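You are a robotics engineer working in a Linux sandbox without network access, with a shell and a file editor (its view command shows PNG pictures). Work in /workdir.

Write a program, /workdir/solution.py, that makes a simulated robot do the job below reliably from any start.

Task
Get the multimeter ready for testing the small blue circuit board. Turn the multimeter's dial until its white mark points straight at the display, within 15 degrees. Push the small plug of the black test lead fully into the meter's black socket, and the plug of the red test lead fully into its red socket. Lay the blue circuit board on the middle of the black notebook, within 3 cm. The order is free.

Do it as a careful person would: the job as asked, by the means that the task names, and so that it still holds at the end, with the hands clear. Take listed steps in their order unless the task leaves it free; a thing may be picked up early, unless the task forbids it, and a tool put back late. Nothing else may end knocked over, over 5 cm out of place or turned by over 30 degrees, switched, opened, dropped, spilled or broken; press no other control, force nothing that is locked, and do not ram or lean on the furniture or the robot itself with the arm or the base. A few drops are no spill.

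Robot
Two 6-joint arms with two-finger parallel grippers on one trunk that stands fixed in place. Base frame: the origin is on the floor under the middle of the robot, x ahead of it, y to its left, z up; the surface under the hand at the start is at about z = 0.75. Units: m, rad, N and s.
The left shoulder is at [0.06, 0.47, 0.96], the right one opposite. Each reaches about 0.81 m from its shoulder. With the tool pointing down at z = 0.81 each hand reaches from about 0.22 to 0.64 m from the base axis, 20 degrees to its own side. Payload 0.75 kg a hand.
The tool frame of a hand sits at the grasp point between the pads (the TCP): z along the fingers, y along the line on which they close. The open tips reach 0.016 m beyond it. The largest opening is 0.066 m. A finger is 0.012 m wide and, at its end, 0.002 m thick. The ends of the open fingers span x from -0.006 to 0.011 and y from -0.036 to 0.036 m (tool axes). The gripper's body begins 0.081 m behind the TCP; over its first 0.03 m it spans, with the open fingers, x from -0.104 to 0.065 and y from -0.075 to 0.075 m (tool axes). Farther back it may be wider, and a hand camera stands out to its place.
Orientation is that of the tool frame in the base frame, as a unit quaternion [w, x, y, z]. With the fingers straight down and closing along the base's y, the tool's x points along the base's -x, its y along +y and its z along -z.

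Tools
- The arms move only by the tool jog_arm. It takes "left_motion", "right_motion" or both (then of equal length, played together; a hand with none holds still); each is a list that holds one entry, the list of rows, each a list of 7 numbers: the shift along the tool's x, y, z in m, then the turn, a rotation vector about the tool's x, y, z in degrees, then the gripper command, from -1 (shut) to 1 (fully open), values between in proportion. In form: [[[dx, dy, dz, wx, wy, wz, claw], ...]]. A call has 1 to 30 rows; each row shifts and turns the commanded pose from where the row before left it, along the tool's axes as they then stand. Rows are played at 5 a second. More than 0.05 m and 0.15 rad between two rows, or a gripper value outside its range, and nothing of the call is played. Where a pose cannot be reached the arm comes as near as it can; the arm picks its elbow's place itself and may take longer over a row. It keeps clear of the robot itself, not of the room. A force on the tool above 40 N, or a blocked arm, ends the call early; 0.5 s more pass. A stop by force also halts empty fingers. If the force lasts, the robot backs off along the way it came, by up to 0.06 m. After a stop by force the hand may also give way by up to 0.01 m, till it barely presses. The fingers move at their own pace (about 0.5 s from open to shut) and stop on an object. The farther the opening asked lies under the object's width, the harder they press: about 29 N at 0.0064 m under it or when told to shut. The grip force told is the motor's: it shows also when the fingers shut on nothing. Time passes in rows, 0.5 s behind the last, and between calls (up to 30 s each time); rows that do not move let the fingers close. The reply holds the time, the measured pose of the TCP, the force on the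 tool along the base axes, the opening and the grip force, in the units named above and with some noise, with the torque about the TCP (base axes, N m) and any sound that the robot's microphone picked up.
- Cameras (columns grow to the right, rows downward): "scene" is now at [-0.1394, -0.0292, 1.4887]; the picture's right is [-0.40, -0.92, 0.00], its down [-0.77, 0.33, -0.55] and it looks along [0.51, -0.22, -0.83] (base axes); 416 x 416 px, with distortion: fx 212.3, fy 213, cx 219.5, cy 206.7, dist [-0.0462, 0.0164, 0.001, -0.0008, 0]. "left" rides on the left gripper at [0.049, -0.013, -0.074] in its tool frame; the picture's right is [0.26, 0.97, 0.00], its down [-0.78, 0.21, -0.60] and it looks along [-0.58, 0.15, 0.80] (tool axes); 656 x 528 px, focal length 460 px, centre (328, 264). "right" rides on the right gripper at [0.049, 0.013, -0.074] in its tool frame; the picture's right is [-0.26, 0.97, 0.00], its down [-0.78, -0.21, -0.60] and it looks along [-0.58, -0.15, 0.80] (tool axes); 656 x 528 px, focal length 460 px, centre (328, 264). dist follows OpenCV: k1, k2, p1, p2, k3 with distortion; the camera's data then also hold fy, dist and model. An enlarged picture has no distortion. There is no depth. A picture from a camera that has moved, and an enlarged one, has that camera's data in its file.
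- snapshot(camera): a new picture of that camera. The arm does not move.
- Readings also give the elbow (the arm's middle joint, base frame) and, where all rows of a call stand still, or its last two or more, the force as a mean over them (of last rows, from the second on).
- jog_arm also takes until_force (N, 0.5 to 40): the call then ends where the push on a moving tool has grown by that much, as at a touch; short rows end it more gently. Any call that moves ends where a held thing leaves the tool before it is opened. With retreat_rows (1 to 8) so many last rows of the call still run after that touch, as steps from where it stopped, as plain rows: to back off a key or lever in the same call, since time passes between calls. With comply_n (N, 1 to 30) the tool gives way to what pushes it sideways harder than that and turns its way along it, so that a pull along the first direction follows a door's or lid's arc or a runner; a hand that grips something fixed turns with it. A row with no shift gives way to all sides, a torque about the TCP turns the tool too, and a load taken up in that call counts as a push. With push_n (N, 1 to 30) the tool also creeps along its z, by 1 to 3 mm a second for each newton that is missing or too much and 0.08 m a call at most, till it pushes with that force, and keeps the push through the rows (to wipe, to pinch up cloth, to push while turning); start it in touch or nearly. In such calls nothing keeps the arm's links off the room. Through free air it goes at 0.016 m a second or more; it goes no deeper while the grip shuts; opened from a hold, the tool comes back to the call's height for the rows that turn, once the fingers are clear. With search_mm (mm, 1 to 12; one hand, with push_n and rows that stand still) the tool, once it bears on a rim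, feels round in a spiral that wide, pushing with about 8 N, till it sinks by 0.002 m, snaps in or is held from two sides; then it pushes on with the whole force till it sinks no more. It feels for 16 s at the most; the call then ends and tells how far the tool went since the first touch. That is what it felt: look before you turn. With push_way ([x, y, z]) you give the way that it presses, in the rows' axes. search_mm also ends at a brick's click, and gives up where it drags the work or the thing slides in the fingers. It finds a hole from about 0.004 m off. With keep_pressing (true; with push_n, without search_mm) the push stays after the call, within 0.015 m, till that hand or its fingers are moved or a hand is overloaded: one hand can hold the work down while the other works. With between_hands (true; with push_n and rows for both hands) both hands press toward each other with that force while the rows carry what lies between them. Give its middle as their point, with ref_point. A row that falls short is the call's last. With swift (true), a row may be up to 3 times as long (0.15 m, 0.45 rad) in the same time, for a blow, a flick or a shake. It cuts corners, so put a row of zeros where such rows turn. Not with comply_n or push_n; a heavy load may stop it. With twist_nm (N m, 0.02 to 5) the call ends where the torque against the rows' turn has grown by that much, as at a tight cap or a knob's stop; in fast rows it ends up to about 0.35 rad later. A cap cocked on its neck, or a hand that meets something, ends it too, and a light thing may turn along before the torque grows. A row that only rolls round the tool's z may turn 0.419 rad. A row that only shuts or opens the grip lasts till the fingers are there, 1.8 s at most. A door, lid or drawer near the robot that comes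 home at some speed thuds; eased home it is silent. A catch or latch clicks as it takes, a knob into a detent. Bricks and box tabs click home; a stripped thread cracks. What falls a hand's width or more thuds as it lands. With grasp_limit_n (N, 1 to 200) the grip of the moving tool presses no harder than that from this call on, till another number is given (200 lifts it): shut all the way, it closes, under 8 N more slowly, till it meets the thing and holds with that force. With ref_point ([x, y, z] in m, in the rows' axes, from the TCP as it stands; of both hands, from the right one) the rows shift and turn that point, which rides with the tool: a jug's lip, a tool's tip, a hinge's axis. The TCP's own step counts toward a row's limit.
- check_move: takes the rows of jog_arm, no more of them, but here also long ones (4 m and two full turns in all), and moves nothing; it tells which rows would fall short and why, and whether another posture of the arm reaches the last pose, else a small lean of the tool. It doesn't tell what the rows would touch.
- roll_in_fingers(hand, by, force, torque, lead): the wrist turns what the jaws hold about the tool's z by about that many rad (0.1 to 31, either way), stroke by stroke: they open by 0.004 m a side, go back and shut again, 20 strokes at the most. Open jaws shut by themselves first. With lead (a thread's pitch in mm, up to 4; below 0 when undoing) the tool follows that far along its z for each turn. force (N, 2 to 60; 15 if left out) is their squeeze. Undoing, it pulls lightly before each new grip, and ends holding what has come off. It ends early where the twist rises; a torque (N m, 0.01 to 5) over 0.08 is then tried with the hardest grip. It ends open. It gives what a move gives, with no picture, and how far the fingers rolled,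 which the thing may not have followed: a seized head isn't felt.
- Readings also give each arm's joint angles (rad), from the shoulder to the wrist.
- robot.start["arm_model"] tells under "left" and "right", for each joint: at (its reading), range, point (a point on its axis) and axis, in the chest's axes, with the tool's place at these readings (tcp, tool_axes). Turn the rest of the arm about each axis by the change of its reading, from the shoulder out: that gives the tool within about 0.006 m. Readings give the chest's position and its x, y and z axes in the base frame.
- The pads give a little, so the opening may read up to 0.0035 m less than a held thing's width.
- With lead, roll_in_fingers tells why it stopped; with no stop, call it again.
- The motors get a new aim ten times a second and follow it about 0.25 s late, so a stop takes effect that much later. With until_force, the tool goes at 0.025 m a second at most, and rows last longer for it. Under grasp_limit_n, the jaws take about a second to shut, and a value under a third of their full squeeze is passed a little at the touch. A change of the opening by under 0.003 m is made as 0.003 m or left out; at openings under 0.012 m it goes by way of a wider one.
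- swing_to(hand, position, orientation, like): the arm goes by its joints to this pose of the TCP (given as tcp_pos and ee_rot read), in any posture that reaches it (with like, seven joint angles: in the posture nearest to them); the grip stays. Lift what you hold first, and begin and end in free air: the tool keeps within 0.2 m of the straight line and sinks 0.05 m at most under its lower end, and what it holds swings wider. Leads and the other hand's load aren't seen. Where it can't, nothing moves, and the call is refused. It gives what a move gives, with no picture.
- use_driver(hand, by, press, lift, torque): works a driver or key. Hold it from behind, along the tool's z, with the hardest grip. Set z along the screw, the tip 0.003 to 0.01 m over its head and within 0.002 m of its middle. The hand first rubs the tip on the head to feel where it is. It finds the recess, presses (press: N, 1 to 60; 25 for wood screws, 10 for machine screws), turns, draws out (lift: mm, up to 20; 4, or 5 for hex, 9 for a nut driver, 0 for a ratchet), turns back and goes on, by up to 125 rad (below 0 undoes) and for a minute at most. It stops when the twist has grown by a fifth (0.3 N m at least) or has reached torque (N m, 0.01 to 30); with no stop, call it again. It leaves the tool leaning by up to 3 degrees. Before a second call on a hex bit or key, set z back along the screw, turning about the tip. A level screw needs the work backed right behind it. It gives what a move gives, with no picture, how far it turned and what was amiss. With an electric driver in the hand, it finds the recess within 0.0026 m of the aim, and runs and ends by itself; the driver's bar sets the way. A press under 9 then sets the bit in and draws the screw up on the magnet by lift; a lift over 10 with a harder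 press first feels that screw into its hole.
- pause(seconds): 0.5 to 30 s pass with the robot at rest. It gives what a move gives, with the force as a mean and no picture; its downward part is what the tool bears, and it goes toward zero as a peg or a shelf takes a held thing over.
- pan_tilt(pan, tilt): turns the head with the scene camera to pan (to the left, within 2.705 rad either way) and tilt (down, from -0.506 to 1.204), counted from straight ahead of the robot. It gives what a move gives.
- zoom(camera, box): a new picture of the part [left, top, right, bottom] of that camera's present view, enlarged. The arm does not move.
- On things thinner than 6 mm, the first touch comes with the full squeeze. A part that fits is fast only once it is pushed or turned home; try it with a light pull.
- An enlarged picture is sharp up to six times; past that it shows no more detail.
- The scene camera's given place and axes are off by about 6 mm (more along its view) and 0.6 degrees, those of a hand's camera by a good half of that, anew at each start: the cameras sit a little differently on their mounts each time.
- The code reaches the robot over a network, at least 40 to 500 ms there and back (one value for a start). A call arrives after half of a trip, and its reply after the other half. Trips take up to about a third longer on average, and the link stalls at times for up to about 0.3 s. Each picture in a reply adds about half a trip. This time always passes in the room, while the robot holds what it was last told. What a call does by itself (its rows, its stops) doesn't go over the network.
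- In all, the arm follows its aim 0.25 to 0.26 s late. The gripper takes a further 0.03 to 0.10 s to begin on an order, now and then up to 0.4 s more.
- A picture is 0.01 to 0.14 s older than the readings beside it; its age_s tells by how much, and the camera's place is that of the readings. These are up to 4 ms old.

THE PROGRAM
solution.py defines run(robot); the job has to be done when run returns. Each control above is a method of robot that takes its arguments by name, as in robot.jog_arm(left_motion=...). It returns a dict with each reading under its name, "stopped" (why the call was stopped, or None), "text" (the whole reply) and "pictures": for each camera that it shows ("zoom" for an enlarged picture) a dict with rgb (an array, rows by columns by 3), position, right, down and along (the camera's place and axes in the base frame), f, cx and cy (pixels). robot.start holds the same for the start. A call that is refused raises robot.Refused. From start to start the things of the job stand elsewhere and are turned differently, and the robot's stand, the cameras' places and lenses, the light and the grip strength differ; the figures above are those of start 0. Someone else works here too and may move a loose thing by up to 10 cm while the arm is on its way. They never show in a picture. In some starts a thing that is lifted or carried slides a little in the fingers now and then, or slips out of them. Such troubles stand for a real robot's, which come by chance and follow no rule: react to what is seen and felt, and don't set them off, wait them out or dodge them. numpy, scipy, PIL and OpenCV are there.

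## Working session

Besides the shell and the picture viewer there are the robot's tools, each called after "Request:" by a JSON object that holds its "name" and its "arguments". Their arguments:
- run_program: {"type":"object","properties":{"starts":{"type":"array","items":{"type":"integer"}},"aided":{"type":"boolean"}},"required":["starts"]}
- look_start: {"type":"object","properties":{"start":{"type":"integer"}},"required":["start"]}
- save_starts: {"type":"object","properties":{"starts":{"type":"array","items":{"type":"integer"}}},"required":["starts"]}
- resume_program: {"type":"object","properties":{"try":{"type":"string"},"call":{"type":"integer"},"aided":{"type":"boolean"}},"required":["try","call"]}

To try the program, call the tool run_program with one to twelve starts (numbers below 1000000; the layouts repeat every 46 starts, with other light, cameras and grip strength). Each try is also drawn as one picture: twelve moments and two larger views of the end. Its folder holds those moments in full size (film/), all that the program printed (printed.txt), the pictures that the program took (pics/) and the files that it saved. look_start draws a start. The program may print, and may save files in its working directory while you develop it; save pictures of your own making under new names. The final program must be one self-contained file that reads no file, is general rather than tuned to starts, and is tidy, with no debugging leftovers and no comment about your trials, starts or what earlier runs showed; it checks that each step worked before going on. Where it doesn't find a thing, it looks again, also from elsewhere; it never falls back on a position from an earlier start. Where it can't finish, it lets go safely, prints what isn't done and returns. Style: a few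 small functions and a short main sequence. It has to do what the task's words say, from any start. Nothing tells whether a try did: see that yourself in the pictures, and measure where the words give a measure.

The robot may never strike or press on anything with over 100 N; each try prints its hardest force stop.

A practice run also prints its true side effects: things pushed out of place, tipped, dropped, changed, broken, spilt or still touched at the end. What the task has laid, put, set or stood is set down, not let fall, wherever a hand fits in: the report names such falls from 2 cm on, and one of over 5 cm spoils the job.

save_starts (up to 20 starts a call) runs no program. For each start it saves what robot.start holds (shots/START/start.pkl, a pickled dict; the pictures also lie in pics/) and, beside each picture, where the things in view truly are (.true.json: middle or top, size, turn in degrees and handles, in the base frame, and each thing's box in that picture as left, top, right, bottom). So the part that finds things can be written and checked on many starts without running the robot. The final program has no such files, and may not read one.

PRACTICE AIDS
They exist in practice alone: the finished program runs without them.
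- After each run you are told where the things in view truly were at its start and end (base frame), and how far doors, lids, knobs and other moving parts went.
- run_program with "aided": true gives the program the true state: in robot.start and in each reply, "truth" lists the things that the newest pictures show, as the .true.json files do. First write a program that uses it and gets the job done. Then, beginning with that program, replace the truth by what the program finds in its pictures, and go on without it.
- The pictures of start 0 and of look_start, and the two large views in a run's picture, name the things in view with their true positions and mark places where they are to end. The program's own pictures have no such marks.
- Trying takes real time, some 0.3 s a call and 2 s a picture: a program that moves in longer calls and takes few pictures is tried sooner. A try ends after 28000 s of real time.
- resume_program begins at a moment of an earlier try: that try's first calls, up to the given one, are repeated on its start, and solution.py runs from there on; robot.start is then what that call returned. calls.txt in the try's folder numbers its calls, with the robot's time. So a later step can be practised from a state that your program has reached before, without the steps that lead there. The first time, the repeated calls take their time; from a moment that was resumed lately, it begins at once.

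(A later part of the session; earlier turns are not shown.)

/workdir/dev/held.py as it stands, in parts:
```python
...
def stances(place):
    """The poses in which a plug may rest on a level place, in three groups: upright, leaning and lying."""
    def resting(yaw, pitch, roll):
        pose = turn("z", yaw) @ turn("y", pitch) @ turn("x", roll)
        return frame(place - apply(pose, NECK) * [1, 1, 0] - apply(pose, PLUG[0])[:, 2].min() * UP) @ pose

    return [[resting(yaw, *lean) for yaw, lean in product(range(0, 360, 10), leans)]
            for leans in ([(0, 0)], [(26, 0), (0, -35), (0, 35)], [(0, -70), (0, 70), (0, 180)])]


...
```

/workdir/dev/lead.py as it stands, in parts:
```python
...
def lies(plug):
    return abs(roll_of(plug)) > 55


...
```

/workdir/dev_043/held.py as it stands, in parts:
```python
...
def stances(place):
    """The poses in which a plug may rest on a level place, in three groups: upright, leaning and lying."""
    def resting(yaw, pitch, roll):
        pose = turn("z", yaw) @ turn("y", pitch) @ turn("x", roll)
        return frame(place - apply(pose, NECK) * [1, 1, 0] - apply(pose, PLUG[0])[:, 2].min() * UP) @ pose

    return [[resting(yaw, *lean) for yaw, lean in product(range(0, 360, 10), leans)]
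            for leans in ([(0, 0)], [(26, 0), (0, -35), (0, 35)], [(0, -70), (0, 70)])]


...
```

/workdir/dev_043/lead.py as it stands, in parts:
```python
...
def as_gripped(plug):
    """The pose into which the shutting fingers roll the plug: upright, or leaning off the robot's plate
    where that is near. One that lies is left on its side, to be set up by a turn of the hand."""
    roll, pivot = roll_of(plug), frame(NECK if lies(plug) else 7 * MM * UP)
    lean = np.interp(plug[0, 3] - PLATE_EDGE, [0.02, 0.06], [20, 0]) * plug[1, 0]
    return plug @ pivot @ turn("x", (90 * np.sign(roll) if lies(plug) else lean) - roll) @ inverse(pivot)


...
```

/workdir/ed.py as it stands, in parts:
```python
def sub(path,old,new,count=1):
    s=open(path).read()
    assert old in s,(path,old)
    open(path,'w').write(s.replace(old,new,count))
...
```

```bash
cd /workdir; cat dev/dial.py dev/board.py dev/main.py dev/xlib.py dev/e20.py
```

```text
def dial_grips(bench, arm, mark):
    """Costs and poses that hold the dial's bar and can roll it to the display."""
    roll = np.radians(wrap(mark - 90)) * arm.sense
    bar = bench.meter @ level([0, 0, 5 * MM], mark)
    for lean, flip in product(range(0, 30, 4), (0, 180)):
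        outward = arm.bearing(bar[:3, 3])
        pose = frame(bar[:3, 3]) @ downward(outward, lean) @ turn("z", outward - heading(bar) + flip)
        pose = pose @ frame([0, 0, -TIP[2]])
        turned = pose @ turn("z", mark - 90)
        if all(arm.reaches(each, bench.blocks) for each in (raised(pose, 0.025), pose, turned)):
            first, last = arm.joints_for(pose)[5], arm.joints_for(turned)[5]
            if abs(last - first - roll) < 0.1:
                yield lean / 10 + 3 * arm.strain(pose) + abs(first + last) / 20, pose


def turn_dial(bench):
    """True where the dial's mark is seen to point at the display; else turns it there."""
    arm = bench.face(bench.meter[:3, 3], 0.16)
    mark = mark_direction(bench.see_meter(arm), bench.meter)
    if mark is not None:
        bench.dial_set = abs(mark - 90) < 8
    if bench.dial_set:
        return True
    if mark is None:
        raise Trouble("the dial's mark does not show")
    pose, = cheapest(dial_grips(bench, arm, mark), "the dial is out of reach")
    on_meter = inverse(bench.meter) @ pose
    arm.travel(raised(pose, 0.025), bench.blocks)
    bench.see_meter(arm)
    arm.grip(0.022)
    arm.settle(raised(bench.meter @ on_meter, 4 * MM))
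    arm.nudge(TIP, apply(bench.meter @ on_meter, TIP))
    arm.grip(0)
    tell(arm, "dial shut")
    if arm.width > 3 * MM:
        roll = np.eye(6)[5] * np.radians(wrap(mark - 90)) * arm.sense
        aims = arm.aim + np.outer(np.linspace(-0.15, 1.1, 26).clip(0, 1), roll)
        arm.press(TIP, -15 * UP, aims)
        tell(arm, "dial turned")
        arm.play(aims[-2:])
    arm.release(0.022)
    return False


def find_notebook(bench):
    score, notebook = spot_body(bench.desk, "dark", frame([0.55, 0, DESK]), NOTEBOOK, yawed(4, 180), 0.28, 3 * MM)
    trace("notebook", round(score, 2), show(notebook))
    if score < 0.6:
        raise Trouble("the notebook was not found")
    return notebook


def find_board(bench):
    """The blue board, on the desk or on the notebook, and the middle of the notebook's cover."""
    for view, hiders in bench.views():
        score, board = spot_body(view, "blue", frame([0.42, 0, DESK]), BOARD, yawed(10, 180), 0.3, 1.5 * MM, hiders)
        trace("board", round(score, 2), show(board))
        if score > 0.4:
            notebook = find_notebook(bench)
            if gap(board[:3, 3], [(notebook, NOTEBOOK[0].max(0))]) < 0:
                board[:3, 3] = view.on_plane(view.project(board[:3, 3]), frame(COVER * UP)) + COVER * UP
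            return board, np.r_[notebook[:2, 3], COVER]
    raise Trouble("the blue board was not found")


def see_board(arm, guess, reach):
    view = arm.look()
    score, board = spot_body(view, "blue", guess, BOARD, yawed(4, 180), reach, 0.7 * MM, arm.fingers)
    trace("see board", round(score, 2), show(board))
    keep("board", view, P=board, parts="BOARD")
    if score < 0.33:
        raise Trouble("the blue board is not where it was seen")
    return board, view


def beyond_board(spots):
    return np.max(abs(spots[..., :2]) - BOARD[0].max(0)[:2], -1)


def leads_round(view, board, hiders):
    """Points of the leads on the board and near it, in the board's frame."""
    image, seen = view.plan(raised(board, 2 * MM), (0.045, 0.04), 0.5 * MM, hiders)
    spots = plan_point(image, np.dstack(np.indices(seen.shape)[::-1]), 0.5 * MM)
    dark = seen & (image[..., 1] < 0.45 * np.percentile(image[..., 1], 70)) & (shade_of(image, "blue") < 0.3)
    pieces = cv2.connectedComponents(cv2.erode(np.uint8(dark), np.ones((3, 3))))[1]
    return spots[np.isin(pieces, pieces[(pieces > 0) & (beyond_board(spots) > 5 * MM)])][::3]


def pinch(place, yaw, tilt):
    """The tool's pose with the lowest corner of the fingertips at the height of a place."""
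    return frame(place + 5 * MM * np.sin(np.radians(abs(tilt))) * UP) @ downward(yaw, tilt) @ frame(-TIP)


def board_grips(bench, arm, board, leads):
    """Costs, poses and openings for taking the board by two edges, and their room from the leads."""
    for quarter, skew, tilt, along in product(range(4), (0, 18, -18, 33, -33), (15, 0, 28, 38), (0, -0.011, 0.011)):
        side, width = turn("z", 90 * quarter) @ frame([along, 0, 0]) @ turn("z", skew), (0.032, 0.042)[quarter % 2]
        pose, slant = board @ pinch(side[:3, 3], heading(side), tilt), np.radians(abs(skew))
        opening = width / np.cos(slant) + 0.01 * np.tan(slant) + 0.012
        if opening > OPENING or (skew and along) or gap(apply(pose, finger_edges(opening)), bench.blocks[1:]) < 2 * MM:
            continue
        if arm.reaches(pose, bench.blocks) and arm.reaches(raised(pose, 0.03), bench.blocks):
            room = norm(np.maximum(abs(apply(inverse(side), leads)) - [0, opening / 2, 0], 0)).min(initial=1)
            outward = abs(wrap(heading(board @ side) - arm.bearing(board[:3, 3])))
            cost = 3 * max(1 - room / 0.012, 0) + abs(tilt - 15) / 50 + outward / 400 + 15 * abs(along) + slant
            yield cost + arm.strain(pose), pose, opening, room


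def clearings(bench, arm, pose, leads):
    """Costs and poses for setting the board down near by, away from the leads."""
    tip = apply(pose, TIP) * [1, 1, 0] + DESK * UP
    away = (tip - leads.mean(0)) * [1, 1, 0]
    for place in bench.free_places(0.026):
        moved = frame(place - tip) @ pose
        if norm(place - tip) < 0.12 and arm.reaches(moved, bench.blocks):
            yield norm(place - tip - 0.05 * away / norm(away)), moved


def board_places(bench, arm, target, held):
    """Costs and poses for laying the held board down at a target, or a little short of it."""
    for tilt, aside, short in product(range(12, 41, 4), (0, -25, 25), (0, 8 * MM)):
        place = apply(level(target, arm.bearing(target)), [-short, 0, 0])
        pose = pinch(place, arm.bearing(target) + aside, tilt)
        pose = frame((place - apply(pose, held[:3, 3])) * [1, 1, 0]) @ pose
        if arm.reaches(pose, bench.blocks):
            yield tilt / 60 + arm.strain(pose) + 12 * short, pose


def carry_board(bench, arm, board, pose, opening, place):
    arm.travel(raised(pose, 0.03), bench.blocks)
    pose = frame(see_board(arm, board, 0.008)[0][:3, 3] - board[:3, 3]) @ pose
    arm.grip(opening)
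    arm.settle(raised(pose, 0.01), 1.5 * MM)
    arm.settle(raised(pose, -2 * MM), 2.5 * MM)
    arm.grip(0)
    tell(arm, "board shut")
    if arm.width > 25 * MM:
        if norm(step_to(pose, place)[3:]) < 0.01 and gap(np.linspace(pose, place, 6)[:, :3, 3], bench.blocks[1:]) > 0.03:
            arm.glide(raised(pose, 5 * MM))
            arm.glide(raised(place, 8 * MM))
        else:
            arm.rise(0.02)
            arm.travel(arm.pose_at(arm.lifted(arm.solve(place), place[2, 3] + 0.022)), bench.blocks, 0.6)
        tell(arm, "board over")
        arm.settle(raised(place, -2 * MM), 3 * MM)
        tell(arm, "board laid")
        keep("laid", arm.look())
    arm.release(opening)


def lay_board(bench):
    """True where the blue board is seen on the notebook's middle; else lays it there, or first
    draws it out from under a lead."""
    board, middle = find_board(bench)
    if norm((middle - board[:3, 3])[:2]) < 0.02:
        return True
    arm = min(bench.arms, key=lambda arm: max(norm([middle, board[:3, 3]] - arm.shoulder)))
    guess, (board, view) = board, see_board(bench.face(board[:3, 3], 0.17, arms=[arm]), board, 0.025)
    leads = leads_round(view, board, arm.fingers)
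    pose, opening, room = cheapest(board_grips(bench, arm, board, leads), "the blue board is out of reach")
    tangled = room < 5 * MM or np.any(beyond_board(leads) < -0.7 * MM)
    trace("PLAN leads", len(leads), round(room, 3), tangled)
    places = list(clearings(bench, arm, pose, apply(board, leads))) if tangled and bench.tries < 3 else []
    target = middle + (board - guess)[:3, 3]
    place, = cheapest(places or board_places(bench, arm, target, inverse(pose) @ board), "the notebook is out of reach")
    trace("PLAN board", arm.name, round(opening, 3), round(arm.slack(place), 3), show(pose), show(place))
    carry_board(bench, arm, board, pose, opening, place)
    return False


def attempt(bench, step, *details):
    """The result of a step. After trouble there is none: the hands let go, and the desk is in doubt."""
    try:
        if bench.in_doubt:
            bench.find_meter()
        return step(bench, *details)
    except (Trouble, bench.robot.Refused) as trouble:
        print(f"Trouble: {trouble}.")
        trace("TROUBLE", trouble)
        bench.let_go()
        return None


def persist(bench, step, *details):
    """Repeats a step till it sees its work done, and tells whether it did."""
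    for bench.tries in range(8):
        if attempt(bench, step, *details):
            return True
    return False


def run(robot):
    bench = Bench(robot)
    persist(bench, turn_dial)
    persist(bench, lay_board)
    colours = sorted(SOCKETS, key=lambda colour: attempt(bench, precedence, colour) or 1)
    steps = {f"the {colour} plug": (plug_in, colour) for colour in colours}
    steps |= {"the blue board": (lay_board,), "the dial": (turn_dial,)}
    for _ in range(2):
        grips = [arm.gripped_at for arm in bench.arms]
        left = [name for name, step in steps.items() if not persist(bench, *step)]
        if all(arm.gripped_at is grip for arm, grip in zip(bench.arms, grips)):
            break
    for arm in bench.arms:
        with suppress(Trouble):
            bench.park(arm)
    print("Not done: " + ", ".join(left) + "." if left else "All done.")
    print('\n'.join(l[:60] for l in LOG if l.startswith(('PLAN r','PLAN bl','PUSH','STOP','LYING','BLIND')))[:600])  # dbg


import pickle
from PIL import Image
np.set_printoptions(suppress=True,linewidth=200)
N=[0]
LOG=[]
def trace(*w):
    LOG.append(' '.join(str(x) for x in w));open('log.txt','a').write(LOG[-1]+'\n')
def save(img,tag):
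    N[0]+=1;Image.fromarray(np.clip(img,0,255).astype(np.uint8)).save(f'd{N[0]:02d}_{tag}.png')
TRUTH=[None]
def spy(r):
    TRUTH[0]=r.get('truth');return r
def keep(tag,v,**k):
    N[0]+=1;trace('keep',N[0],tag)
    jpg=cv2.imencode('.jpg',np.clip(v.rgb,0,255).astype(np.uint8),[cv2.IMWRITE_JPEG_QUALITY,96,cv2.IMWRITE_JPEG_SAMPLING_FACTOR,cv2.IMWRITE_JPEG_SAMPLING_FACTOR_444])[1]
    pickle.dump(dict(tag=tag,n_=N[0],jpg=jpg,pose=v.pose,f=v.f,centre=v.centre,truth=TRUTH[0],**k),open('views.pkl','ab'))
def note(tag,**k):
    pickle.dump(dict(tag=tag,n_=N[0],truth=None if tag=='jog' else TRUTH[0],**k),open('notes.pkl','ab'))
def truth(r,name):
    return [t for t in r['truth'] if t['name']==name]
def tell(a,tag):
    r=a.reply
    trace(tag,r['stopped'],show(a.pose),a.force,r[a.name+'_ft_torque'],r[a.name+'_width'],r[a.name+'_gripper_force'],[l for l in r['text'].split('\n') if not l.startswith(('left','right','chest','head','clock','truth'))])
def checkpoint(tag,bench,**k):
    arms=[{n:v for n,v in a.__dict__.items() if n not in('robot','reply','lens')}|{'lensd':a.lens.__dict__} for a in bench.arms]
    pickle.dump((arms,{n:v for n,v in bench.__dict__.items() if n not in('robot','arms','pattern')},bench.pattern.__dict__,k),open(f'ck_{tag}.pkl','wb'));trace('checkpoint',tag,[a.reply.get('clock') for a in bench.arms])
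def restore(robot,path):
    st,b,f,k=pickle.load(open(path,'rb'));bench=Bench.__new__(Bench);bench.__dict__.update(b);bench.robot=robot;bench.arms=[]
    bench.pattern=Face.__new__(Face);bench.pattern.__dict__=f
    for s in st:
        a=Arm.__new__(Arm);a.lens=View.__new__(View);a.lens.__dict__=s.pop('lensd');a.__dict__.update(s);a.robot=robot;a.read(robot.start);bench.arms.append(a)
    return bench,k


REAL, DROPPED = seat_plug, set()
def seat_plug(bench, arm, colour, place, held):
    if colour in DROPPED:
        return REAL(bench, arm, colour, place, held)
    DROPPED.add(colour)
    rng = np.random.default_rng(int(abs(bench.meter[0, 3]) * 1e5) + len(DROPPED))
    for _ in range(30):
        pose = bench.meter @ frame([*rng.uniform(-0.035, 0.02, 1), *rng.uniform(-0.02, 0.035, 1), 0.028]) @ place @ inverse(held)
        if arm.reaches(pose, bench.blocks):
            break
    arm.travel(pose, bench.blocks, 0.7)
    arm.grip(0.03)
    trace("DROPPED", colour, np.round(apply(inverse(bench.meter), apply(arm.pose, TIP)) * 1e3))
    raise Trouble("dropped")
```

```bash
cd /workdir; cat dev/lead.py
```

```text
AWAY = {"red": 90, "black": -90}


def roll_of(plug):
    return np.degrees(np.arctan2(plug[2, 1], plug[2, 2]))


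def lies(plug):
    return abs(roll_of(plug)) > 55


def as_gripped(plug):
    """The pose into which the shutting fingers roll the plug: upright, or leaning off the robot's plate
    where that is near. One that lies is left on its side, to be set up by a turn of the hand."""
    roll, pivot = roll_of(plug), frame(NECK if lies(plug) else 7 * MM * UP)
    lean = np.interp(plug[0, 3] - PLATE_EDGE, [0.02, 0.06], [20, 0]) * plug[1, 0]
    return plug @ pivot @ turn("x", (90 * round(roll / 90) if lies(plug) else lean) - roll) @ inverse(pivot)


def opening_for(plug):
    return 16 * MM if lies(plug) else 24 * MM


def plug_grips(bench, plug):
    """Costs, arms and tool poses in the plug's frame for taking it across its lead: by its
    body, or where it lies by its sleeve."""
    for arm, flip, tilt in product(bench.arms, (180, 0), (12, 22, 2, -10, 32, -22)):
        grip = pinch(6 * MM * UP, flip, tilt)
        if lies(plug):
            grip = frame(NECK + [0.012, 0, 0]) @ turn("x", -roll_of(plug)) @ pinch(-5 * MM * UP, flip, tilt)
        pose = plug @ grip
        room = gap(apply(pose, finger_edges(opening_for(plug))), bench.blocks[1:])
        if room > 2 * MM and arm.reaches(pose, bench.blocks) and arm.reaches(backed(pose, 0.033), bench.blocks):
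            yield abs(tilt - 12) / 40 + flip / 900 + max(1 - room / 0.01, 0) + arm.strain(pose), arm, grip


def carry_cost(bench, arm, plug, place, grip):
    """The cost of taking a plug to a place: least where its lead runs back the way it came."""
    pose = place @ grip
    if not (arm.reaches(pose, bench.blocks, -5 * MM if lies(plug) else 0.012) and arm.reaches(raised(pose, 0.025), bench.blocks)):
        return np.inf
    change = np.degrees(arm.joints_for(pose) - arm.solve(plug @ grip)) * arm.sense
    turned = change[0] - change[5] + wrap(heading(place) - heading(plug) - change[0] + change[5])
    trail = apply(inverse(plug), place[:3, 3]) - [0.06, 0, 0]
    return ((turned - np.degrees(np.arctan2(-trail[1], -trail[0]))) / 120) ** 2 + 2 * arm.strain(pose)


def room_beside(other, pose):
    """How near the fingers at a pose come to a seated plug, both in the meter's frame."""
    tips = apply(pose, np.vstack([finger_edges(width) for width in (8 * MM, 14 * MM)]))
    spine = apply(other, np.linspace([0, 0, 0], [18 * MM, 0, 0], 7))
    return norm((tips[tips[:, 2] < 17 * MM, None] - spine)[..., :2]).min(initial=1) - 4.5 * MM


def plug_plans(bench, colour, plug):
    """Costs, arms, grips and places in the meter's frame for taking the plug to its socket."""
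    for (cost, arm, grip), swing in product(plug_grips(bench, plug), range(-90, 91, 15)):
        place = level(SOCKETS[colour], AWAY[colour] + swing)
        room = min([room_beside(other, place @ grip) for other in bench.seated.values()], default=1)
        if room > 0:
            patches = bench.in_sight(arm, bench.meter @ raised(place, 8 * MM) @ grip)
            cost += (swing / 150) ** 2 + max(1 - room / (4 * MM), 0) + max(1 - patches / 20, 0)
            yield cost + carry_cost(bench, arm, plug, bench.meter @ place, grip), arm, grip, place


def stopovers(bench, arm, colour, plug, grip):
    """Costs and poses on the bare desk where the plug can be stood and gripped anew. For one that lay,
    the hand leans sideways and as low as its body allows."""
    target = plug[:3, 3] if lies(plug) else (apply(bench.meter, SOCKETS[colour]) + [0.3, 0, DESK]) / 2
    stance = frame(0.04 * UP) @ turn("x", roll_of(plug) - 72 * np.sign(roll_of(plug))) if lies(plug) else np.eye(4)
    for place in sorted(bench.free_places(0.02), key=lambda place: norm(place - target))[:56:7]:
        cost, yaw = min((carry_cost(bench, arm, plug, level(place, yaw) @ stance, grip), yaw) for yaw in range(0, 360, 30))
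        if cost < np.inf:
            onward = min((plan[0] for plan in plug_plans(bench, colour, level(place, yaw))), default=np.inf)
            yield 2 * cost + min(onward, 10) + 3 * norm(place - target), level(place, yaw) @ stance


def see_plug(arm, colour, guesses, reach):
    """The pose of a plug that is like one of the guesses, and its score. The guesses come in groups;
    the next one is tried where something like a plug shows, but not quite."""
    middle = apply(guesses[0][0], NECK)
    view = arm.look(middle, norm(apply(arm.pose, arm.lens.pose[:3, 3]) - middle) / (0.03 + 1.5 * reach))
    found = []
    for group in guesses:
        score, plug = search_plug(view, colour, group, reach, arm.fingers)
        found.append((score - 0.25 * (abs(roll_of(plug)) > 20), plug))
        trace("see plug", colour, round(score, 2), show(plug), round(roll_of(plug)))
        if score > 1.3:
            break
    score, plug = max(found, key=lambda entry: entry[0])
    keep("plug", view, P=plug, tool=arm.pose, width=arm.width, colour=colour)
    return score, plug


def see_held(arm, held, parts=PLUG + [PIN]):
    """The plug's pose in the fingers, from the last one."""
    arm.expect(4.5 * MM, 11 * MM, "the plug")
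    view = arm.look(apply(arm.pose, TIP), 2.6)
    near = [arm.fingers[int(arm.lens.pose[1, 3] > 0)]]
    fits, guess = [], arm.pose @ held
    for slid in np.array([0, 1.5, -1.5, 4, -4]) * MM:
        score, plug = fit_plug(view, guess @ frame(slid * UP), parts, near, [0.0015, 0.0007, 0.002, 0.02, 0.1, 0.1])
        fits.append((score - 50 * norm(plug[:3, 3] - guess[:3, 3]), plug))
        if len(fits) >= 3 and max(fit[0] for fit in fits) > 1.1:
            break
    score, plug = max(fits, key=lambda fit: fit[0])
    trace("see held", round(score, 2), np.round(step_to(arm.pose @ held, plug) * [1e3, 1e3, 1e3, 57, 57, 57], 1), arm.width)
    keep("held", view, P=plug, tool=arm.pose, width=arm.width, guess=arm.pose @ held)
    held = inverse(arm.pose) @ plug
    axis, side = held[:3, 2] * [1, 0, 1] / norm(held[::2, 2]), [0, np.sign(held[1, 1]), 0]
    return frame(held[:3, 3], np.column_stack([np.cross(side, axis), side, axis]))


def plug_guesses(bench, colour):
    """Where the plug has been, whatever is like it and could be gripped, and the multimeter's face."""
    yield from reversed(bench.haunts[colour])
    for view, hiders in bench.views():
        for score, guess in sorted(plug_likenesses(view, colour, hiders), key=lambda entry: -entry[0])[:3]:
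            trace("guess", round(score, 2), show(guess))
            if score > 0.6 - 0.06 * bench.tries and any(any(plug_grips(bench, guess @ turned)) for turned in yawed(60, 180)):
                yield guess[:3, 3]
        if bench.haunts[colour]:
            yield from apply(bench.meter, grid((0.012, -0.012, 2), (-0.036, 0.044, 3), (0, 0, 1)))


def find_plug(bench, colour):
    """Looks from near by at wherever the plug may be, till it sees it standing, leaning or lying; else None."""
    tried = [np.zeros(3)]
    for guess in plug_guesses(bench, colour):
        if norm(tried - guess).min() > 0.02:
            tried.append(guess)
            score, plug = see_plug(bench.face(guess, 0.15, 22), colour, stances(guess), 0.025)
            if score > 0.85 and gap(apply(plug, NECK), bench.blocks[1:4]) > 0:
                bench.haunts[colour].append(np.r_[plug[:2, 3], guess[2]])
                return plug
    return None


def grip_plug(bench, arm, colour, plug, grip):
    """Shuts the fingers on the plug; gives its pose in them."""
    bench.take(arm)
    arm.travel(backed(as_gripped(plug) @ grip, 0.033), bench.blocks)
    arm.grip(opening_for(plug))
    for height, reach in [(0.013, 0.02), (0, 0.004)]:
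        neck = frame(apply(plug, NECK))
        score, seen = see_plug(arm, colour, [[neck @ turn("z", yaw) @ inverse(neck) @ plug for yaw in (-12, -4, 4, 12)]], reach)
        if score < 0.6 or lies(seen) != lies(plug):
            raise Trouble(f"the {colour} plug is not where it was seen")
        plug = seen
        arm.settle(backed(as_gripped(plug) @ grip, height), 1.6 * MM)
    held = inverse(arm.pose) @ as_gripped(plug)
    held[1, 3] *= lies(plug)
    arm.grip(0)
    tell(arm, "plug shut")
    arm.expect(4.5 * MM, 11 * MM, "the plug")
    return held


def stand_plug(bench, arm, place, held):
    arm.travel(raised(place, 0.02) @ inverse(held), bench.blocks, 0.7)
    arm.settle(raised(place, 0.006) @ inverse(held), 2 * MM)
    arm.glide(raised(place, -MM) @ inverse(held))
    tell(arm, "plug stood")
    keep("stood", arm.look(apply(arm.pose, TIP), 2))
    arm.release(16 * MM)
    keep("stood", arm.look())


def push_home(arm, base, socket, most):
    """Presses the held plug down, ever harder and against its drift, till it snaps in or is felt to miss."""
    rest, offs = np.array([arm.aim] * 2), []
    for force in range(6, most + 1, 4):
        drift = np.sum(np.subtract(offs, offs[:1]).reshape(-1, 3), 0) * [1, 1, 0]
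        pressed = arm.snapped or arm.press(base, -force * UP - 1500 * drift, rest)
        offs.append(apply(arm.pose, base) - socket)
        trace("  press", force, np.round(offs[-1] * 1e3, 1), arm.force, arm.snapped)
        if force == 6: keep("touch", arm.look(apply(arm.pose, TIP), 2.6), tool=arm.pose, width=arm.width); keep("touchm", arm.look()); note("touch", off=offs[-1], base=base)  # dbg
        beside = len(offs) > 1 and offs[0][2] < 0 and norm(offs[0][:2]) > 1.5 * MM
        if arm.snapped or not pressed or beside or offs[-1][2] < -3 * MM or norm(offs[-1][:2]) > 5 * MM:
            break
    trace("PUSH", arm.name, round(arm.slack(arm.pose), 3), force, arm.snapped)
    arm.play(rest)


def lookouts(bench, arm, pose):
    """Costs and poses near a given one, and turned like it, from which the multimeter shows well."""
    for shift in grid((-0.045, 0.045, 7), (-0.045, 0.045, 7), (0, 0, 1)):
        if arm.reaches(frame(shift) @ pose, bench.blocks, 0.006):
            yield 4 * norm(shift) + max(1 - bench.in_sight(arm, frame(shift) @ pose) / 32, 0), frame(shift) @ pose


def seat_plug(bench, arm, colour, place, held):
    """Brings the held plug over its socket and pushes it in. Gives its last pose in the fingers."""
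    def over(height, shift=0.0):
        return bench.meter @ place @ frame([shift, 0, height]) @ inverse(held)

    arm.travel(*cheapest(lookouts(bench, arm, over(0.028)), "the socket is out of reach"), bench.blocks, 0.7)
    held = see_held(arm, held)
    bench.see_meter(arm)
    arm.glide(over(0.024))
    for shift, most in [(0, 34), (0, 34), (MM, 34), (-MM, 34), (0, 46)]:
        seen = False
        for height in (11 * MM, 6 * MM):
            arm.settle(over(height), 1.5 * MM, held[:3, 3])
            held = see_held(arm, held) if height > 0.01 else see_held(arm, held, PLUG)
            seen |= bench.glimpse_meter(arm)
            off = step_to(bench.meter @ place, arm.pose @ held)
            trace("  over", np.round(off * [1e3, 1e3, 1e3, 57, 57, 57], 1))
            note("over", colour=colour, place=place, meter=bench.meter, plug=arm.pose @ held)
            arm.snapped |= norm(off[:3]) < 1.5 * MM
            tip = apply(inverse(held), TIP)
            if arm.snapped:
                break
            if not (abs(tip[0]) < 5 * MM and 3 * MM < tip[2] < 12 * MM and arm.reaches(over(0), bench.blocks, 0.004)):
                return held
        else:
            trace("BLIND") if not seen else 0
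            arm.settle(over(3.5 * MM, shift), 0.5 * MM, held[:3, 3])
            arm.nudge(held[:3, 3], apply(over(1.0 * MM, shift), held[:3, 3]))
            push_home(arm, held[:3, 3], apply(over(0, shift), held[:3, 3]), most)
        if arm.snapped:
            bench.seated[colour] = place
            with suppress(Trouble): held = see_held(arm, held, PLUG); bench.glimpse_meter(arm); note("in", colour=colour, place=place, meter=bench.meter, plug=arm.pose @ held)  # dbg
            arm.release(14 * MM)
            break
    return held


def plug_is_in(bench, colour):
    """Whether the plug is seen to stand in its socket as it was pushed in."""
    for choice in range(3):
        arm = bench.face(apply(bench.meter, [0, -0.02, 0]), 0.16, 22, choice=choice)
        bench.see_meter(arm)
        place = bench.meter @ bench.seated[colour]
        view = arm.look(apply(place, [0, 0, 8 * MM]), 3.5)
        score, plug = fit_plug(view, place, PLUG, arm.fingers, [0.0001, 0.0001, 0.0002, 0.005, 0.005, 0.1])
        trace("SEATED", colour, round(score, 2), np.round(step_to(place, plug) * [1e3, 1e3, 1e3, 57, 57, 57], 1))
        keep("seated", view, P=plug, tool=arm.pose, width=arm.width)
        if score > 0.8:
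            return True
    return False


def lead_grips(bench, arm, colour, near):
    """Costs and poses for pinching the lead near a point, where it lies straight and alone on the desk."""
    view = arm.look()
    keep("lead", view, near=near, tool=arm.pose, width=arm.width, colour=colour)
    image, seen = view.plan(frame(near), (0.1, 0.1), MM, arm.fingers)
    spots = apply(frame(near), plan_point(image, np.dstack(np.indices(seen.shape)[::-1]), MM))
    things = spots[seen & (shade_of(image, "red") + shade_of(image, "black") > 0.5)]
    for point in spots[seen & (shade_of(image, colour) > 0.6)][::12]:
        around = things[norm(things - point) < 11 * MM, :2]
        (across, along), ways = np.linalg.eigh(np.cov(around.T, bias=True))
        if across < (1.5 * MM) ** 2 and along > (5 * MM) ** 2:
            for flip, tilt in product((0, 180), (0, 20, -20)):
                pose = pinch(point, np.degrees(np.arctan2(*ways[::-1, 1])) + flip, tilt)
                if gap(apply(pose, finger_edges(16 * MM)), bench.blocks[1:]) > 4 * MM and arm.reaches(pose, bench.blocks):
                    yield norm(point - near) + abs(tilt) / 2000 + arm.strain(pose) / 20, pose


def tug_lead(bench, colour):
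    """Draws a plug that cannot be seen or gripped out onto the bare desk by its lead."""
    near = np.r_[[[PLATE_EDGE + 0.04, 0], *bench.haunts[colour]][-1][:2], DESK]
    bench.survey()
    arm = bench.face(near, 0.22, 22)
    pose, = cheapest(lead_grips(bench, arm, colour, near), f"the {colour} plug and its lead are out of reach")
    tip = apply(pose, TIP)
    ends = [(abs(norm(place - near) - norm(tip - near) - 0.07) - min(gap(np.linspace(near, place, 5)[2:], bench.blocks[1:]), 0.05),
             place) for place in bench.free_places(0.015) if arm.reaches(frame(place - tip) @ pose, bench.blocks)]
    place, = cheapest(ends, "there is no room for a plug")
    trace("PLAN tug", colour, arm.name, np.round(near, 3), np.round(tip, 3), np.round(place, 3))
    arm.travel(raised(pose, 0.02), bench.blocks)
    arm.grip(16 * MM)
    arm.settle(pose, 2 * MM)
    arm.grip(0)
    tell(arm, "lead shut")
    arm.expect(0.8 * MM, 6 * MM, "the lead")
    arm.travel(frame(place - tip + 6 * MM * UP) @ pose, bench.blocks, 0.5)
    keep("stood", arm.look())
    arm.release(16 * MM)
    bench.haunts[colour].append(place + (near - place) * norm(tip - near) / norm(near - place))


def precedence(bench, colour):
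    """Least for the plug to be taken first: one near its socket, where the other lead would come to lie
    on it, or near the desk's edge, where the other lead could sweep it off."""
    plug = find_plug(bench, colour)
    if plug is not None:
        return norm(plug[:3, 3] - apply(bench.meter, SOCKETS[colour])) - 4 * max(PLATE_EDGE + 0.06 - plug[0, 3], 0)


def press_again(bench, colour, plug):
    """Presses home a plug that stands in its socket."""
    arm, grip = cheapest(plug_grips(bench, plug), f"the {colour} plug is out of reach")
    trace("PLAN again", colour)
    base = grip_plug(bench, arm, colour, plug, grip)[:3, 3]
    bench.seated[colour] = level(SOCKETS[colour], heading(inverse(bench.meter) @ plug))
    push_home(arm, base, apply(arm.pose, base) - 2 * MM * UP, 42)
    arm.release(14 * MM)


def carry_plug(bench, colour, seen):
    """Takes the plug to its socket, or else stands it at a better place."""
    plug = as_gripped(seen)
    plans = [] if lies(plug) else [plan for plan in plug_plans(bench, colour, plug) if plan[0] < 3 + bench.tries]
    grips = [(*grip, None) for grip in plug_grips(bench, plug)]
    arm, grip, place = cheapest(plans or grips, f"the {colour} plug is out of reach")
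    trace("PLAN", colour, round(min(p[0] for p in plans or grips), 2), arm.name, "flip", round(heading(grip) + 180) % 360, "tilt", round(-np.degrees(np.arcsin(grip[2, 0]))), "swing", "LYING" if lies(plug) else None if place is None else round(wrap(heading(place) - AWAY[colour])))
    held = grip_plug(bench, arm, colour, seen, grip)
    try:
        arm.rise(0.025)
        held = held if lies(plug) else see_held(arm, held)
        if place is not None:
            held = seat_plug(bench, arm, colour, place, held)
        if colour not in bench.seated:
            stopover, = cheapest(stopovers(bench, arm, colour, arm.gripped_at @ held, inverse(held)), "there is no room for a plug")
            trace("STOPOVER", show(stopover))
            stand_plug(bench, arm, stopover, held)
    finally:
        bench.haunts[colour].append(np.r_[apply(arm.pose, TIP)[:2], DESK])


def plug_in(bench, colour):
    """True where the plug is seen home in its socket; else does the next thing to get it there."""
    if colour in bench.seated and plug_is_in(bench, colour):
        return True
    plug = find_plug(bench, colour)
    if plug is None:
        if colour in bench.seated or bench.tries == 0:
            raise Trouble(f"the {colour} plug was not found")
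        tug_lead(bench, colour)
        return False
    bench.seated.pop(colour, None)
    if norm((plug[:3, 3] - apply(bench.meter, SOCKETS[colour])) * [1, 1, 0.2]) < 2.5 * MM:
        press_again(bench, colour, plug)
    elif any(cost < 2 for cost, _, _ in plug_grips(bench, as_gripped(plug))):
        carry_plug(bench, colour, plug)
    else:
        tug_lead(bench, colour)
    return False
```

```bash
cd /workdir; python3 - <<'E'
from ed import *
sub('dev/held.py','[(0, -70), (0, 70), (0, 180)]','[(0, -70), (0, 70)]')
sub('dev/lead.py','(90 * round(roll / 90) if lies(plug) else lean)','(90 * np.sign(roll) if lies(plug) else lean)')
E
grep -n "0, 70" dev/held.py; ./mk.sh xlib.py main.py e20.py
```

```text
55:            for leans in ([(0, 0)], [(26, 0), (0, -35), (0, 35)], [(0, -70), (0, 70)])]
```

Request:
{"name": "run_program", "arguments": {"starts": [54,68,56], "aided": true}}

```text
start 54: the program ran to its end; ended at 1292 s after 661 calls; force stops 2, the hardest at 41 N; side effects: none; picture: runs/044_start54/film.png
truly, at the start (base frame, m): range dial middle [0.352, 0.066, 0.78], turned to 45.0 degrees (shut 0.0, open 270.0); test lead plug middle [0.384, -0.009, 0.757], turned 13.0 degrees; multimeter middle [0.348, 0.067, 0.763], turned 82.0 degrees; salvaged circuit board middle [0.291, -0.024, 0.754], turned -119.0 degrees; notebook middle [0.574, 0.005, 0.756], turned 92.0 degrees; test probe middle [0.398, 0.29, 0.755], turned -90.0 degrees; test lead middle [0.291, 0.249, 0.741]; test probe middle [0.342, -0.16, 0.755], turned -89.0 degrees; small battery middle [0.511, 0.296, 0.759], turned -87.0 degrees; spare circuit board middle [0.42, -0.14, 0.754], turned -90.0 degrees; small battery middle [0.529, 0.238, 0.759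], turned -78.0 degrees; test lead middle [0.26, 0.084, 0.752]; small battery middle [0.545, 0.295, 0.759], turned -91.0 degrees; case screw middle [0.552, 0.157, 0.756], turned 50.0 degrees; battery tray middle [0.56, 0.27, 0.758], turned -88.0 degrees; small battery middle [0.574, 0.239, 0.759], turned -98.0 degrees
truly, at the end (base frame, m): range dial middle [0.355, 0.067, 0.78], turned to 135.0 degrees (shut 0.0, open 270.0); test lead plug middle [0.397, 0.062, 0.783], turned 89.0 degrees; multimeter middle [0.351, 0.068, 0.763], turned 81.0 degrees; test lead plug middle [0.385, 0.077, 0.784], turned -11.0 degrees; salvaged circuit board middle [0.579, 0.028, 0.767], turned -50.0 degrees; notebook middle [0.584, 0.025, 0.756], turned 86.0 degrees; test lead middle [0.316, 0.235, 0.758]; steel parts dish middle [0.35, -0.38, 0.771], turned -90.0 degrees; test probe middle [0.398, 0.29, 0.755], turned -90.0 degrees; test lead middle [0.3, 0.158, 0.757]; test probe middle [0.343, 0.112, 0.777], turned -121.0 degrees; small battery middle [0.511, 0.296, 0.759], turned -87.0 degrees; ruler middle [0.476, -0.26, 0.751], turned -90.0 degrees; spare circuit board middle [0.42, -0.14, 0.754], turned -90.0 degrees; small battery middle [0.529, 0.238, 0.759], turned -78.0 degrees; small battery middle [0.545, 0.295, 0.759], turned -91.0 degrees
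truly, parts that move: range dial turns from 0 (shut) to 270 (open) degrees: 45 at the start, 45 to 135.2 on the way, 135 at the end
Trouble: dropped.
Trouble: the lead is not in the fingers.
Trouble: the lead is not in the fingers.
Trouble: the black plug and its lead are out of reach.
Trouble: the lead is not in the fingers.
Trouble: the lead is not in the fingers.
Trouble: the lead is not in the fingers.
Trouble: dropped.
Trouble: the red plug and its lead are out of reach.
Trouble: the lead is not in the fingers.
Trouble: the left arm was stopped: stopped in row 3 (left hand): the force on the tool passed its limit at 40 N (the readings are from after the stop); the commanded pose is now the measured one.
Trouble: the lead is not in the fingers.
Trouble: the black plug and its lead are out of reach.
Trouble: the lead is not in the fingers.
Trouble: the lead is not in the fingers.
Trouble: the lead is not in the fingers.
Trouble: the lead is not in the fingers.
Not done: the black plug.
PLAN black 1.25 left flip 0 tilt 12 swing -60
PLAN red 0.34 left flip 0 tilt 2 swing 0
PLAN red 0.98 left flip 180 tilt 12 swing 0
PUSH left 0.142 10 True
STOP left [ 1.9 -2.   1.3] 0.018 stopped in row 3 (left hand
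STOP left [-1.4  0.2  3.5] 0.06 stopped in row 1 (left hand)

start 68: the program ran to its end; ended at 2273 s after 796 calls; force stops 0; side effects: none; picture: runs/044_start68/film.png
truly, at the start (base frame, m): range dial middle [0.351, 0.105, 0.78], turned to 45.0 degrees (shut 0.0, open 270.0); multimeter middle [0.355, 0.104, 0.763], turned -99.0 degrees; test lead plug middle [0.355, -0.009, 0.757], turned -165.0 degrees; salvaged circuit board middle [0.351, -0.103, 0.754], turned 71.0 degrees; notebook middle [0.626, -0.069, 0.756], turned 89.0 degrees; test lead middle [0.435, 0.177, 0.753]; test probe middle [0.452, 0.24, 0.755], turned -90.0 degrees; test probe middle [0.391, -0.21, 0.756], turned -90.0 degrees; spare circuit board middle [0.47, -0.19, 0.754], turned -90.0 degrees; small battery middle [0.579, 0.188, 0.759], turned -78.0 degrees; small battery middle [0.561, 0.246, 0.759], turned -87.0 degrees; case screw middle [0.602, 0.107, 0.756], turned 50.0 degrees; case screw middle [0.616, 0.097, 0.756], turned -50.0 degrees; small battery middle [0.595, 0.245, 0.759], turned -91.0 degrees; screw tray middle [0.625, 0.1, 0.756], turned -94.0 degrees; battery tray middle [0.61, 0.22, 0.758], turned -88.0 degrees
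truly, at the end (base frame, m): range dial middle [0.344, 0.096, 0.78], turned to 135.0 degrees (shut 0.0, open 270.0); test lead plug middle [0.312, -0.048, 0.755], turned -5.0 degrees; multimeter middle [0.348, 0.096, 0.763], turned -93.0 degrees; test lead plug middle [0.315, 0.084, 0.784], turned -174.0 degrees; salvaged circuit board middle [0.616, -0.07, 0.767], turned 40.0 degrees; notebook middle [0.623, -0.07, 0.756], turned 89.0 degrees; steel parts dish middle [0.4, -0.43, 0.771], turned -90.0 degrees; test lead middle [0.423, 0.188, 0.758]; test probe middle [0.452, 0.24, 0.755], turned -90.0 degrees; test probe middle [0.391, -0.21, 0.756], turned -89.0 degrees; spare circuit board middle [0.47, -0.19, 0.754], turned -90.0 degrees; ruler middle [0.526, -0.31, 0.751], turned -90.0 degrees; small battery middle [0.561, 0.246, 0.759], turned -87.0 degrees; small battery middle [0.579, 0.188, 0.759], turned -78.0 degrees; small battery middle [0.595, 0.245, 0.759], turned -91.0 degrees; test lead middle [0.265, -0.089, 0.657]
truly, parts that move: range dial turns from 0 (shut) to 270 (open) degrees: 45 at the start, 43.9 to 135.1 on the way, 135 at the end
Trouble: dropped.
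Trouble: dropped.
Trouble: the lead is not in the fingers.
Trouble: the lead is not in the fingers.
Trouble: the lead is not in the fingers.
Trouble: the lead is not in the fingers.
Trouble: the lead is not in the fingers.
Trouble: the lead is not in the fingers.
Trouble: there is no room for a plug.
Trouble: there is no room for a plug.
Trouble: the black plug is not where it was seen.
Trouble: there is no room for a plug.
Trouble: the black plug is not where it was seen.
Trouble: there is no room for a plug.
Not done: the black plug.
PLAN red 0.28 left flip 0 tilt 12 swing -15
PLAN red 1.02 left flip 0 tilt 22 swing 0
PUSH left 0.189 22 True
PLAN black 0.0 right flip 0 tilt 12 swing None
STOPOVER [310. -80. 750.] yaw -60.0 z [0. 0. 1.]
PLAN black 1.35 left flip 0 tilt 12 swing 90
PLAN black 0.2 right flip 192 tilt 0 swing LYING
PLAN black 0.15 right flip 348 tilt 0 swing LYING
PLAN black 0.17 right flip 348 tilt 0 swing LYING
PLAN black 0.09 right flip 348 tilt 0 swing LYING
PLAN black 0.1 right flip 348 tilt 0 swing LYING
PLAN black 0.07 right flip 348 tilt 0 swing LYING

start 56: the program crashed; ended at 1470 s after 483 calls; force stops 0; side effects: none; picture: runs/044_start56/film.png
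truly, at the start (base frame, m): range dial middle [0.432, -0.008, 0.78], turned to 45.0 degrees (shut 0.0, open 270.0); multimeter middle [0.428, -0.008, 0.763], turned 91.0 degrees; salvaged circuit board middle [0.356, -0.157, 0.754], turned -37.0 degrees; notebook middle [0.647, -0.083, 0.756], turned -91.0 degrees; test lead middle [0.315, 0.203, 0.754]; test probe middle [0.398, 0.19, 0.755], turned -90.0 degrees; test lead middle [0.248, 0.033, 0.73]; small battery middle [0.529, 0.138, 0.759], turned -78.0 degrees; small battery middle [0.511, 0.196, 0.759], turned -87.0 degrees; test probe middle [0.342, -0.26, 0.755], turned -89.0 degrees; case screw middle [0.552, 0.058, 0.756], turned 50.0 degrees; small battery middle [0.545, 0.195, 0.759], turned -91.0 degrees; spare circuit board middle [0.42, -0.24, 0.754], turned -90.0 degrees; battery tray middle [0.56, 0.17, 0.758], turned -88.0 degrees; case screw middle [0.566, 0.047, 0.756], turned -50.0 degrees; small battery middle [0.574, 0.139, 0.759], turned -98.0 degrees
truly, at the end (base frame, m): range dial middle [0.434, -0.014, 0.78], turned to 135.0 degrees (shut 0.0, open 270.0); test lead plug middle [0.483, 0.008, 0.784], turned -114.0 degrees; multimeter middle [0.43, -0.014, 0.763], turned 93.0 degrees; test lead plug middle [0.477, -0.025, 0.784], turned -27.0 degrees; salvaged circuit board middle [0.636, -0.085, 0.767], turned -59.0 degrees; notebook middle [0.643, -0.086, 0.756], turned -93.0 degrees; case screw middle [0.566, 0.047, 0.756], turned -50.0 degrees; case screw middle [0.552, 0.058, 0.756], turned 50.0 degrees; test lead middle [0.369, -0.017, 0.766]; screw tray middle [0.575, 0.05, 0.756], turned -94.0 degrees; case screw middle [0.579, 0.056, 0.756], turned 5.0 degrees;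 case screw middle [0.593, 0.044, 0.756], turned -10.0 degrees; small battery middle [0.529, 0.138, 0.759], turned -78.0 degrees; small battery middle [0.574, 0.139, 0.759], turned -98.0 degrees; spare circuit board middle [0.42, -0.24, 0.754], turned -90.0 degrees; battery tray middle [0.56, 0.17, 0.758], turned -88.0 degrees
truly, parts that move: range dial turns from 0 (shut) to 270 (open) degrees: 45 at the start, 45 to 135 on the way, 135 at the end
Trouble: the plug is not in the fingers.
Trouble: the plug is not in the fingers.
Trouble: the right arm was stopped: stopped in row 13 (right hand): the held thing left the tool; the commanded pose is now the measured one.
Trouble: dropped.
Trouble: the red plug is not where it was seen.
Trouble: the red plug and its lead are out of reach.
Trouble: a place is out of both cameras' reach.
Trouble: a place is out of both cameras' reach.
Traceback (most recent call last):
  File "solution.py", line 1596, in run
    left = [name for name, step in steps.items() if not persist(bench, *step)]
                                                        ~~~~~~~^^^^^^^^^^^^^^
  File "solution.py", line 1582, in persist
    if attempt(bench, step, *details):
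       ~~~~~~~^^^^^^^^^^^^^^^^^^^^^^^
  File "solution.py", line 1571, in attempt
    return step(bench, *details)
  File "solution.py", line 1526, in plug_in
    carry_plug(bench, colour, plug)
    ~~~~~~~~~~^^^^^^^^^^^^^^^^^^^^^
  File "solution.py", line 1498, in carry_plug
    held = grip_plug(bench, arm, colour, seen, grip)
  File "solution.py", line 1335, in grip_plug
    score, seen = see_plug(arm, colour, [[neck @ turn("z", yaw) @ inverse(neck) @ plug for yaw in (-12, -4, 4, 12)]], reach)
                  ~~~~~~~~^^^^^^^^^^^^^^^^^^^^^^^^^^^^^^^^^^^^^^^^^^^^^^^^^^^^^^^^^^^^^^^^^^^^^^^^^^^^^^^^^^^^^^^^^^^^^^^^^^
  File "solution.py", line 1274, in see_plug
    score, plug = search_plug(view, colour, group, reach, arm.fingers)
                  ~~~~~~~~~~~^^^^^^^^^^^^^^^^^^^^^^^^^^^^^^^^^^^^^^^^^
  File "solution.py", line 522, in search_plug
    scores = np.mean(np.sum(sample(field, guess, points[::2], shifts) * doubled[::2], -1), 1)
                            ~~~~~~^^^^^^^^^^^^^^^^^^^^^^^^^^^^^^^^^^^
  File "solution.py", line 517, in sample
    return cv2.remap(image, pixels, None, cv2.INTER_LINEAR)
           ~~~~~~~~~^^^^^^^^^^^^^^^^^^^^^^^^^^^^^^^^^^^^^^^
cv2.error: OpenCV(4.12.0) /io/opencv/modules/imgproc/src/imgwarp.cpp:1703: error: (-215:Assertion failed) !_map1.empty() in function 'remap'
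```

```bash
cd /workdir; grep -n "PLAN\|TROUBLE\|lead shut\|DROPPED\|keep.*lead\|keep.*stood" runs/044_start54/log.txt | cut -c1-220 | head -70; cat vw3.py
```

```text
49:PLAN leads 306 0.019 True
50:PLAN board left 0.044 0.033 [289.8 -29.4 767.5] yaw 60.0 z [-0.129 -0.224 -0.966] [270.7 -78.8 767.5] yaw 60.0 z [-0.129 -0.224 -0.966]
73:PLAN leads 2 0.048 False
74:PLAN board left 0.044 0.042 [277.9 -68.8 767.5] yaw 60.0 z [-0.129 -0.224 -0.966] [564.2  20.6 780.3] yaw 138.3 z [ 0.48  -0.428 -0.766]
131:PLAN black 1.25 left flip 0 tilt 12 swing -60
147:DROPPED black [ 14. -44.  29.]
148:TROUBLE dropped
183:keep 37 lead
184:PLAN tug black left [0.394 0.076 0.75 ] [0.3  0.01 0.75] [0.31 0.24 0.75]
188:lead shut None [302.    6.4 765.7] yaw 125.3 z [-0.03   0.001 -1.   ] [-0.3  2.4  3.7] [-0.1, -0.1, 0.01] 0.0 25.5 []
189:TROUBLE the lead is not in the fingers
200:keep 41 lead
201:PLAN tug black left [0.393 0.075 0.75 ] [0.369 0.001 0.752] [0.41 0.22 0.75]
206:lead shut None [366.2   2.4 767.3] yaw 130.9 z [ 0.181 -0.263 -0.948] [  6.2 -11.3  -7.1] [0.33, 0.18, 0.02] 0.0 23.8 []
207:TROUBLE the lead is not in the fingers
220:keep 45 lead
221:TROUBLE the black plug and its lead are out of reach
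231:keep 49 lead
232:PLAN tug black left [0.393 0.073 0.75 ] [0.448 0.007 0.752] [0.45 0.22 0.75]
237:lead shut None [437.6   8.1 763.2] yaw 6.2 z [ 0.299  0.026 -0.954] [ 5.3 -6.6 -3.1] [-0.37, -0.16, -0.14] 0.0 23.0 []
238:TROUBLE the lead is not in the fingers
251:keep 53 lead
252:PLAN tug black left [0.393 0.074 0.75 ] [0.485 0.088 0.752] [0.39 0.24 0.75]
259:lead shut None [478.6  85.9 776.2] yaw 8.5 z [ 0.315  0.039 -0.948] [ 3.4 -3.1 17.5] [0.09, 0.21, 0.17] 0.0 23.5 []
260:TROUBLE the lead is not in the fingers
273:keep 57 lead
274:PLAN tug black left [0.395 0.076 0.75 ] [0.3   0.018 0.75 ] [0.39 0.26 0.75]
278:lead shut None [301.2  17.1 765.1] yaw 125.7 z [-0.028  0.012 -1.   ] [-1.1  4.5  5.6] [0.26, 0.19, 0.06] 0.0015 32.6 []
280:keep 58 stood
293:keep 62 lead
294:PLAN tug black left [0.393 0.075 0.75 ] [0.389 0.148 0.75 ] [0.39 0.22 0.75]
298:lead shut None [390.2 152.2 764.9] yaw -107.7 z [-0.021  0.028 -0.999] [-2.   2.9  2.4] [-0.28, -0.21, 0.03] 0.0 25.6 []
299:TROUBLE the lead is not in the fingers
307:PLAN red 0.34 left flip 0 tilt 2 swing 0
323:DROPPED red [  2. -23.  51.]
324:TROUBLE dropped
356:keep 75 lead
357:TROUBLE the red plug and its lead are out of reach
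364:PLAN red 0.98 left flip 180 tilt 12 swing 0
432:keep 97 lead
433:PLAN tug black left [0.398 0.073 0.75 ] [0.37  0.152 0.75 ] [0.41 0.22 0.75]
440:lead shut None [369.  155.  764.2] yaw -119.4 z [-0.018  0.011 -1.   ] [ 7.  -6.1 -0.7] [0.2, 0.1, -0.05] 0.0073 32.7 []
441:TROUBLE the lead is not in the fingers
454:keep 101 lead
455:PLAN tug black left [0.4   0.074 0.75 ] [0.474 0.012 0.752] [ 0.33 -0.08  0.75]
462:TROUBLE the left arm was stopped: stopped in row 3 (left hand): the force on the tool passed its limit at 40 N (the readings are from after the stop); the commanded pose is now the measured one
475:keep 105 lead
476:PLAN tug black left [0.398 0.073 0.75 ] [ 0.363 -0.003  0.752] [0.41 0.22 0.75]
480:lead shut None [361.5   0.3 767.1] yaw 128.4 z [ 0.204 -0.254 -0.945] [ 1.9 -0.6  3.7] [0.1, 0.13, 0.04] 0.0 25.3 ['stops so far: 1, the hardest at 40 N']
481:TROUBLE the lead is not in the fingers
494:keep 109 lead
495:TROUBLE the black plug and its lead are out of reach
505:keep 113 lead
506:PLAN tug black left [0.398 0.071 0.75 ] [ 0.451 -0.002  0.752] [0.41 0.22 0.75]
510:lead shut None [441.2  -3.3 762.7] yaw 6.6 z [ 0.34   0.056 -0.939] [-4.9  9.9  5.5] [-0.42, -0.18, -0.14] 0.0 25.7 ['stops so far: 1, the hardest at 40 N']
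511:TROUBLE the lead is not in the fingers
525:keep 117 lead
526:PLAN tug black left [0.398 0.073 0.75 ] [0.481 0.09  0.752] [0.41 0.22 0.75]
533:lead shut None [475.6  86.5 775.7] yaw 6.2 z [ 0.384  0.115 -0.916] [-1.9 -4.8 23.2] [-0.53, -0.08, -0.08] 0.0 24.4 ['stops so far: 1, the hardest at 40 N']
534:TROUBLE the lead is not in the fingers
547:keep 121 lead
548:PLAN tug black left [0.399 0.075 0.75 ] [0.479 0.084 0.752] [ 0.39 -0.08  0.75]
556:lead shut stopped in row 1 (left hand): the force on the tool passed its limit at 41 N (the readings are from after the stop); the commanded pose is now the measured one [486.1  95.6 776.6] yaw -99.7 z [ 0.06  -0.217
557:TROUBLE the lead is not in the fingers
570:keep 125 lead
571:PLAN tug black left [0.397 0.073 0.75 ] [0.362 0.001 0.752] [0.41 0.22 0.75]
575:lead shut None [360.6   4.3 766.3] yaw 131.5 z [ 0.193 -0.248 -0.949] [ 2.2 -2.6  4.1] [0.19, 0.2, 0.03] 0.0 25.5 ['stops so far: 2, the hardest at 41 N']
576:TROUBLE the lead is not in the fingers
# usage: vw3.py cols width gamma run:n,n run:n,n
exec(''.join(open(f'dev/{n}.py').read() for n in ('geo','dbg','meter','shape','plug','off')))
ims=[]
for spec in sys.argv[4:]:
  run,ns=spec.split(':');D=views('runs/'+run.replace('_','_start'))
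  for d in D:
    if d['tag'] in ns.split(',') or str(d.get('n_')) in ns.split(','):
        v=unpack(d);im=np.uint8(255*(d['rgb']/255.)**float(sys.argv[3]))
        if d['tag']=='survey': im=np.ascontiguousarray(np.rot90(im[290:910,70:570],1))
        if 'P' in d and 'tool' in d: im=draw(v,d['P'],PLUG,[apply(d['tool'],p) for p in finger_parts(d['width'])],im)
        im=cv2.resize(im,(656,528));cv2.putText(im,f"{run} {d.get('n_')} {d['tag']}",(5,25),0,0.9,(0,255,255),2);ims.append(im)
sheet(ims,int(sys.argv[1]),int(sys.argv[2]))
```

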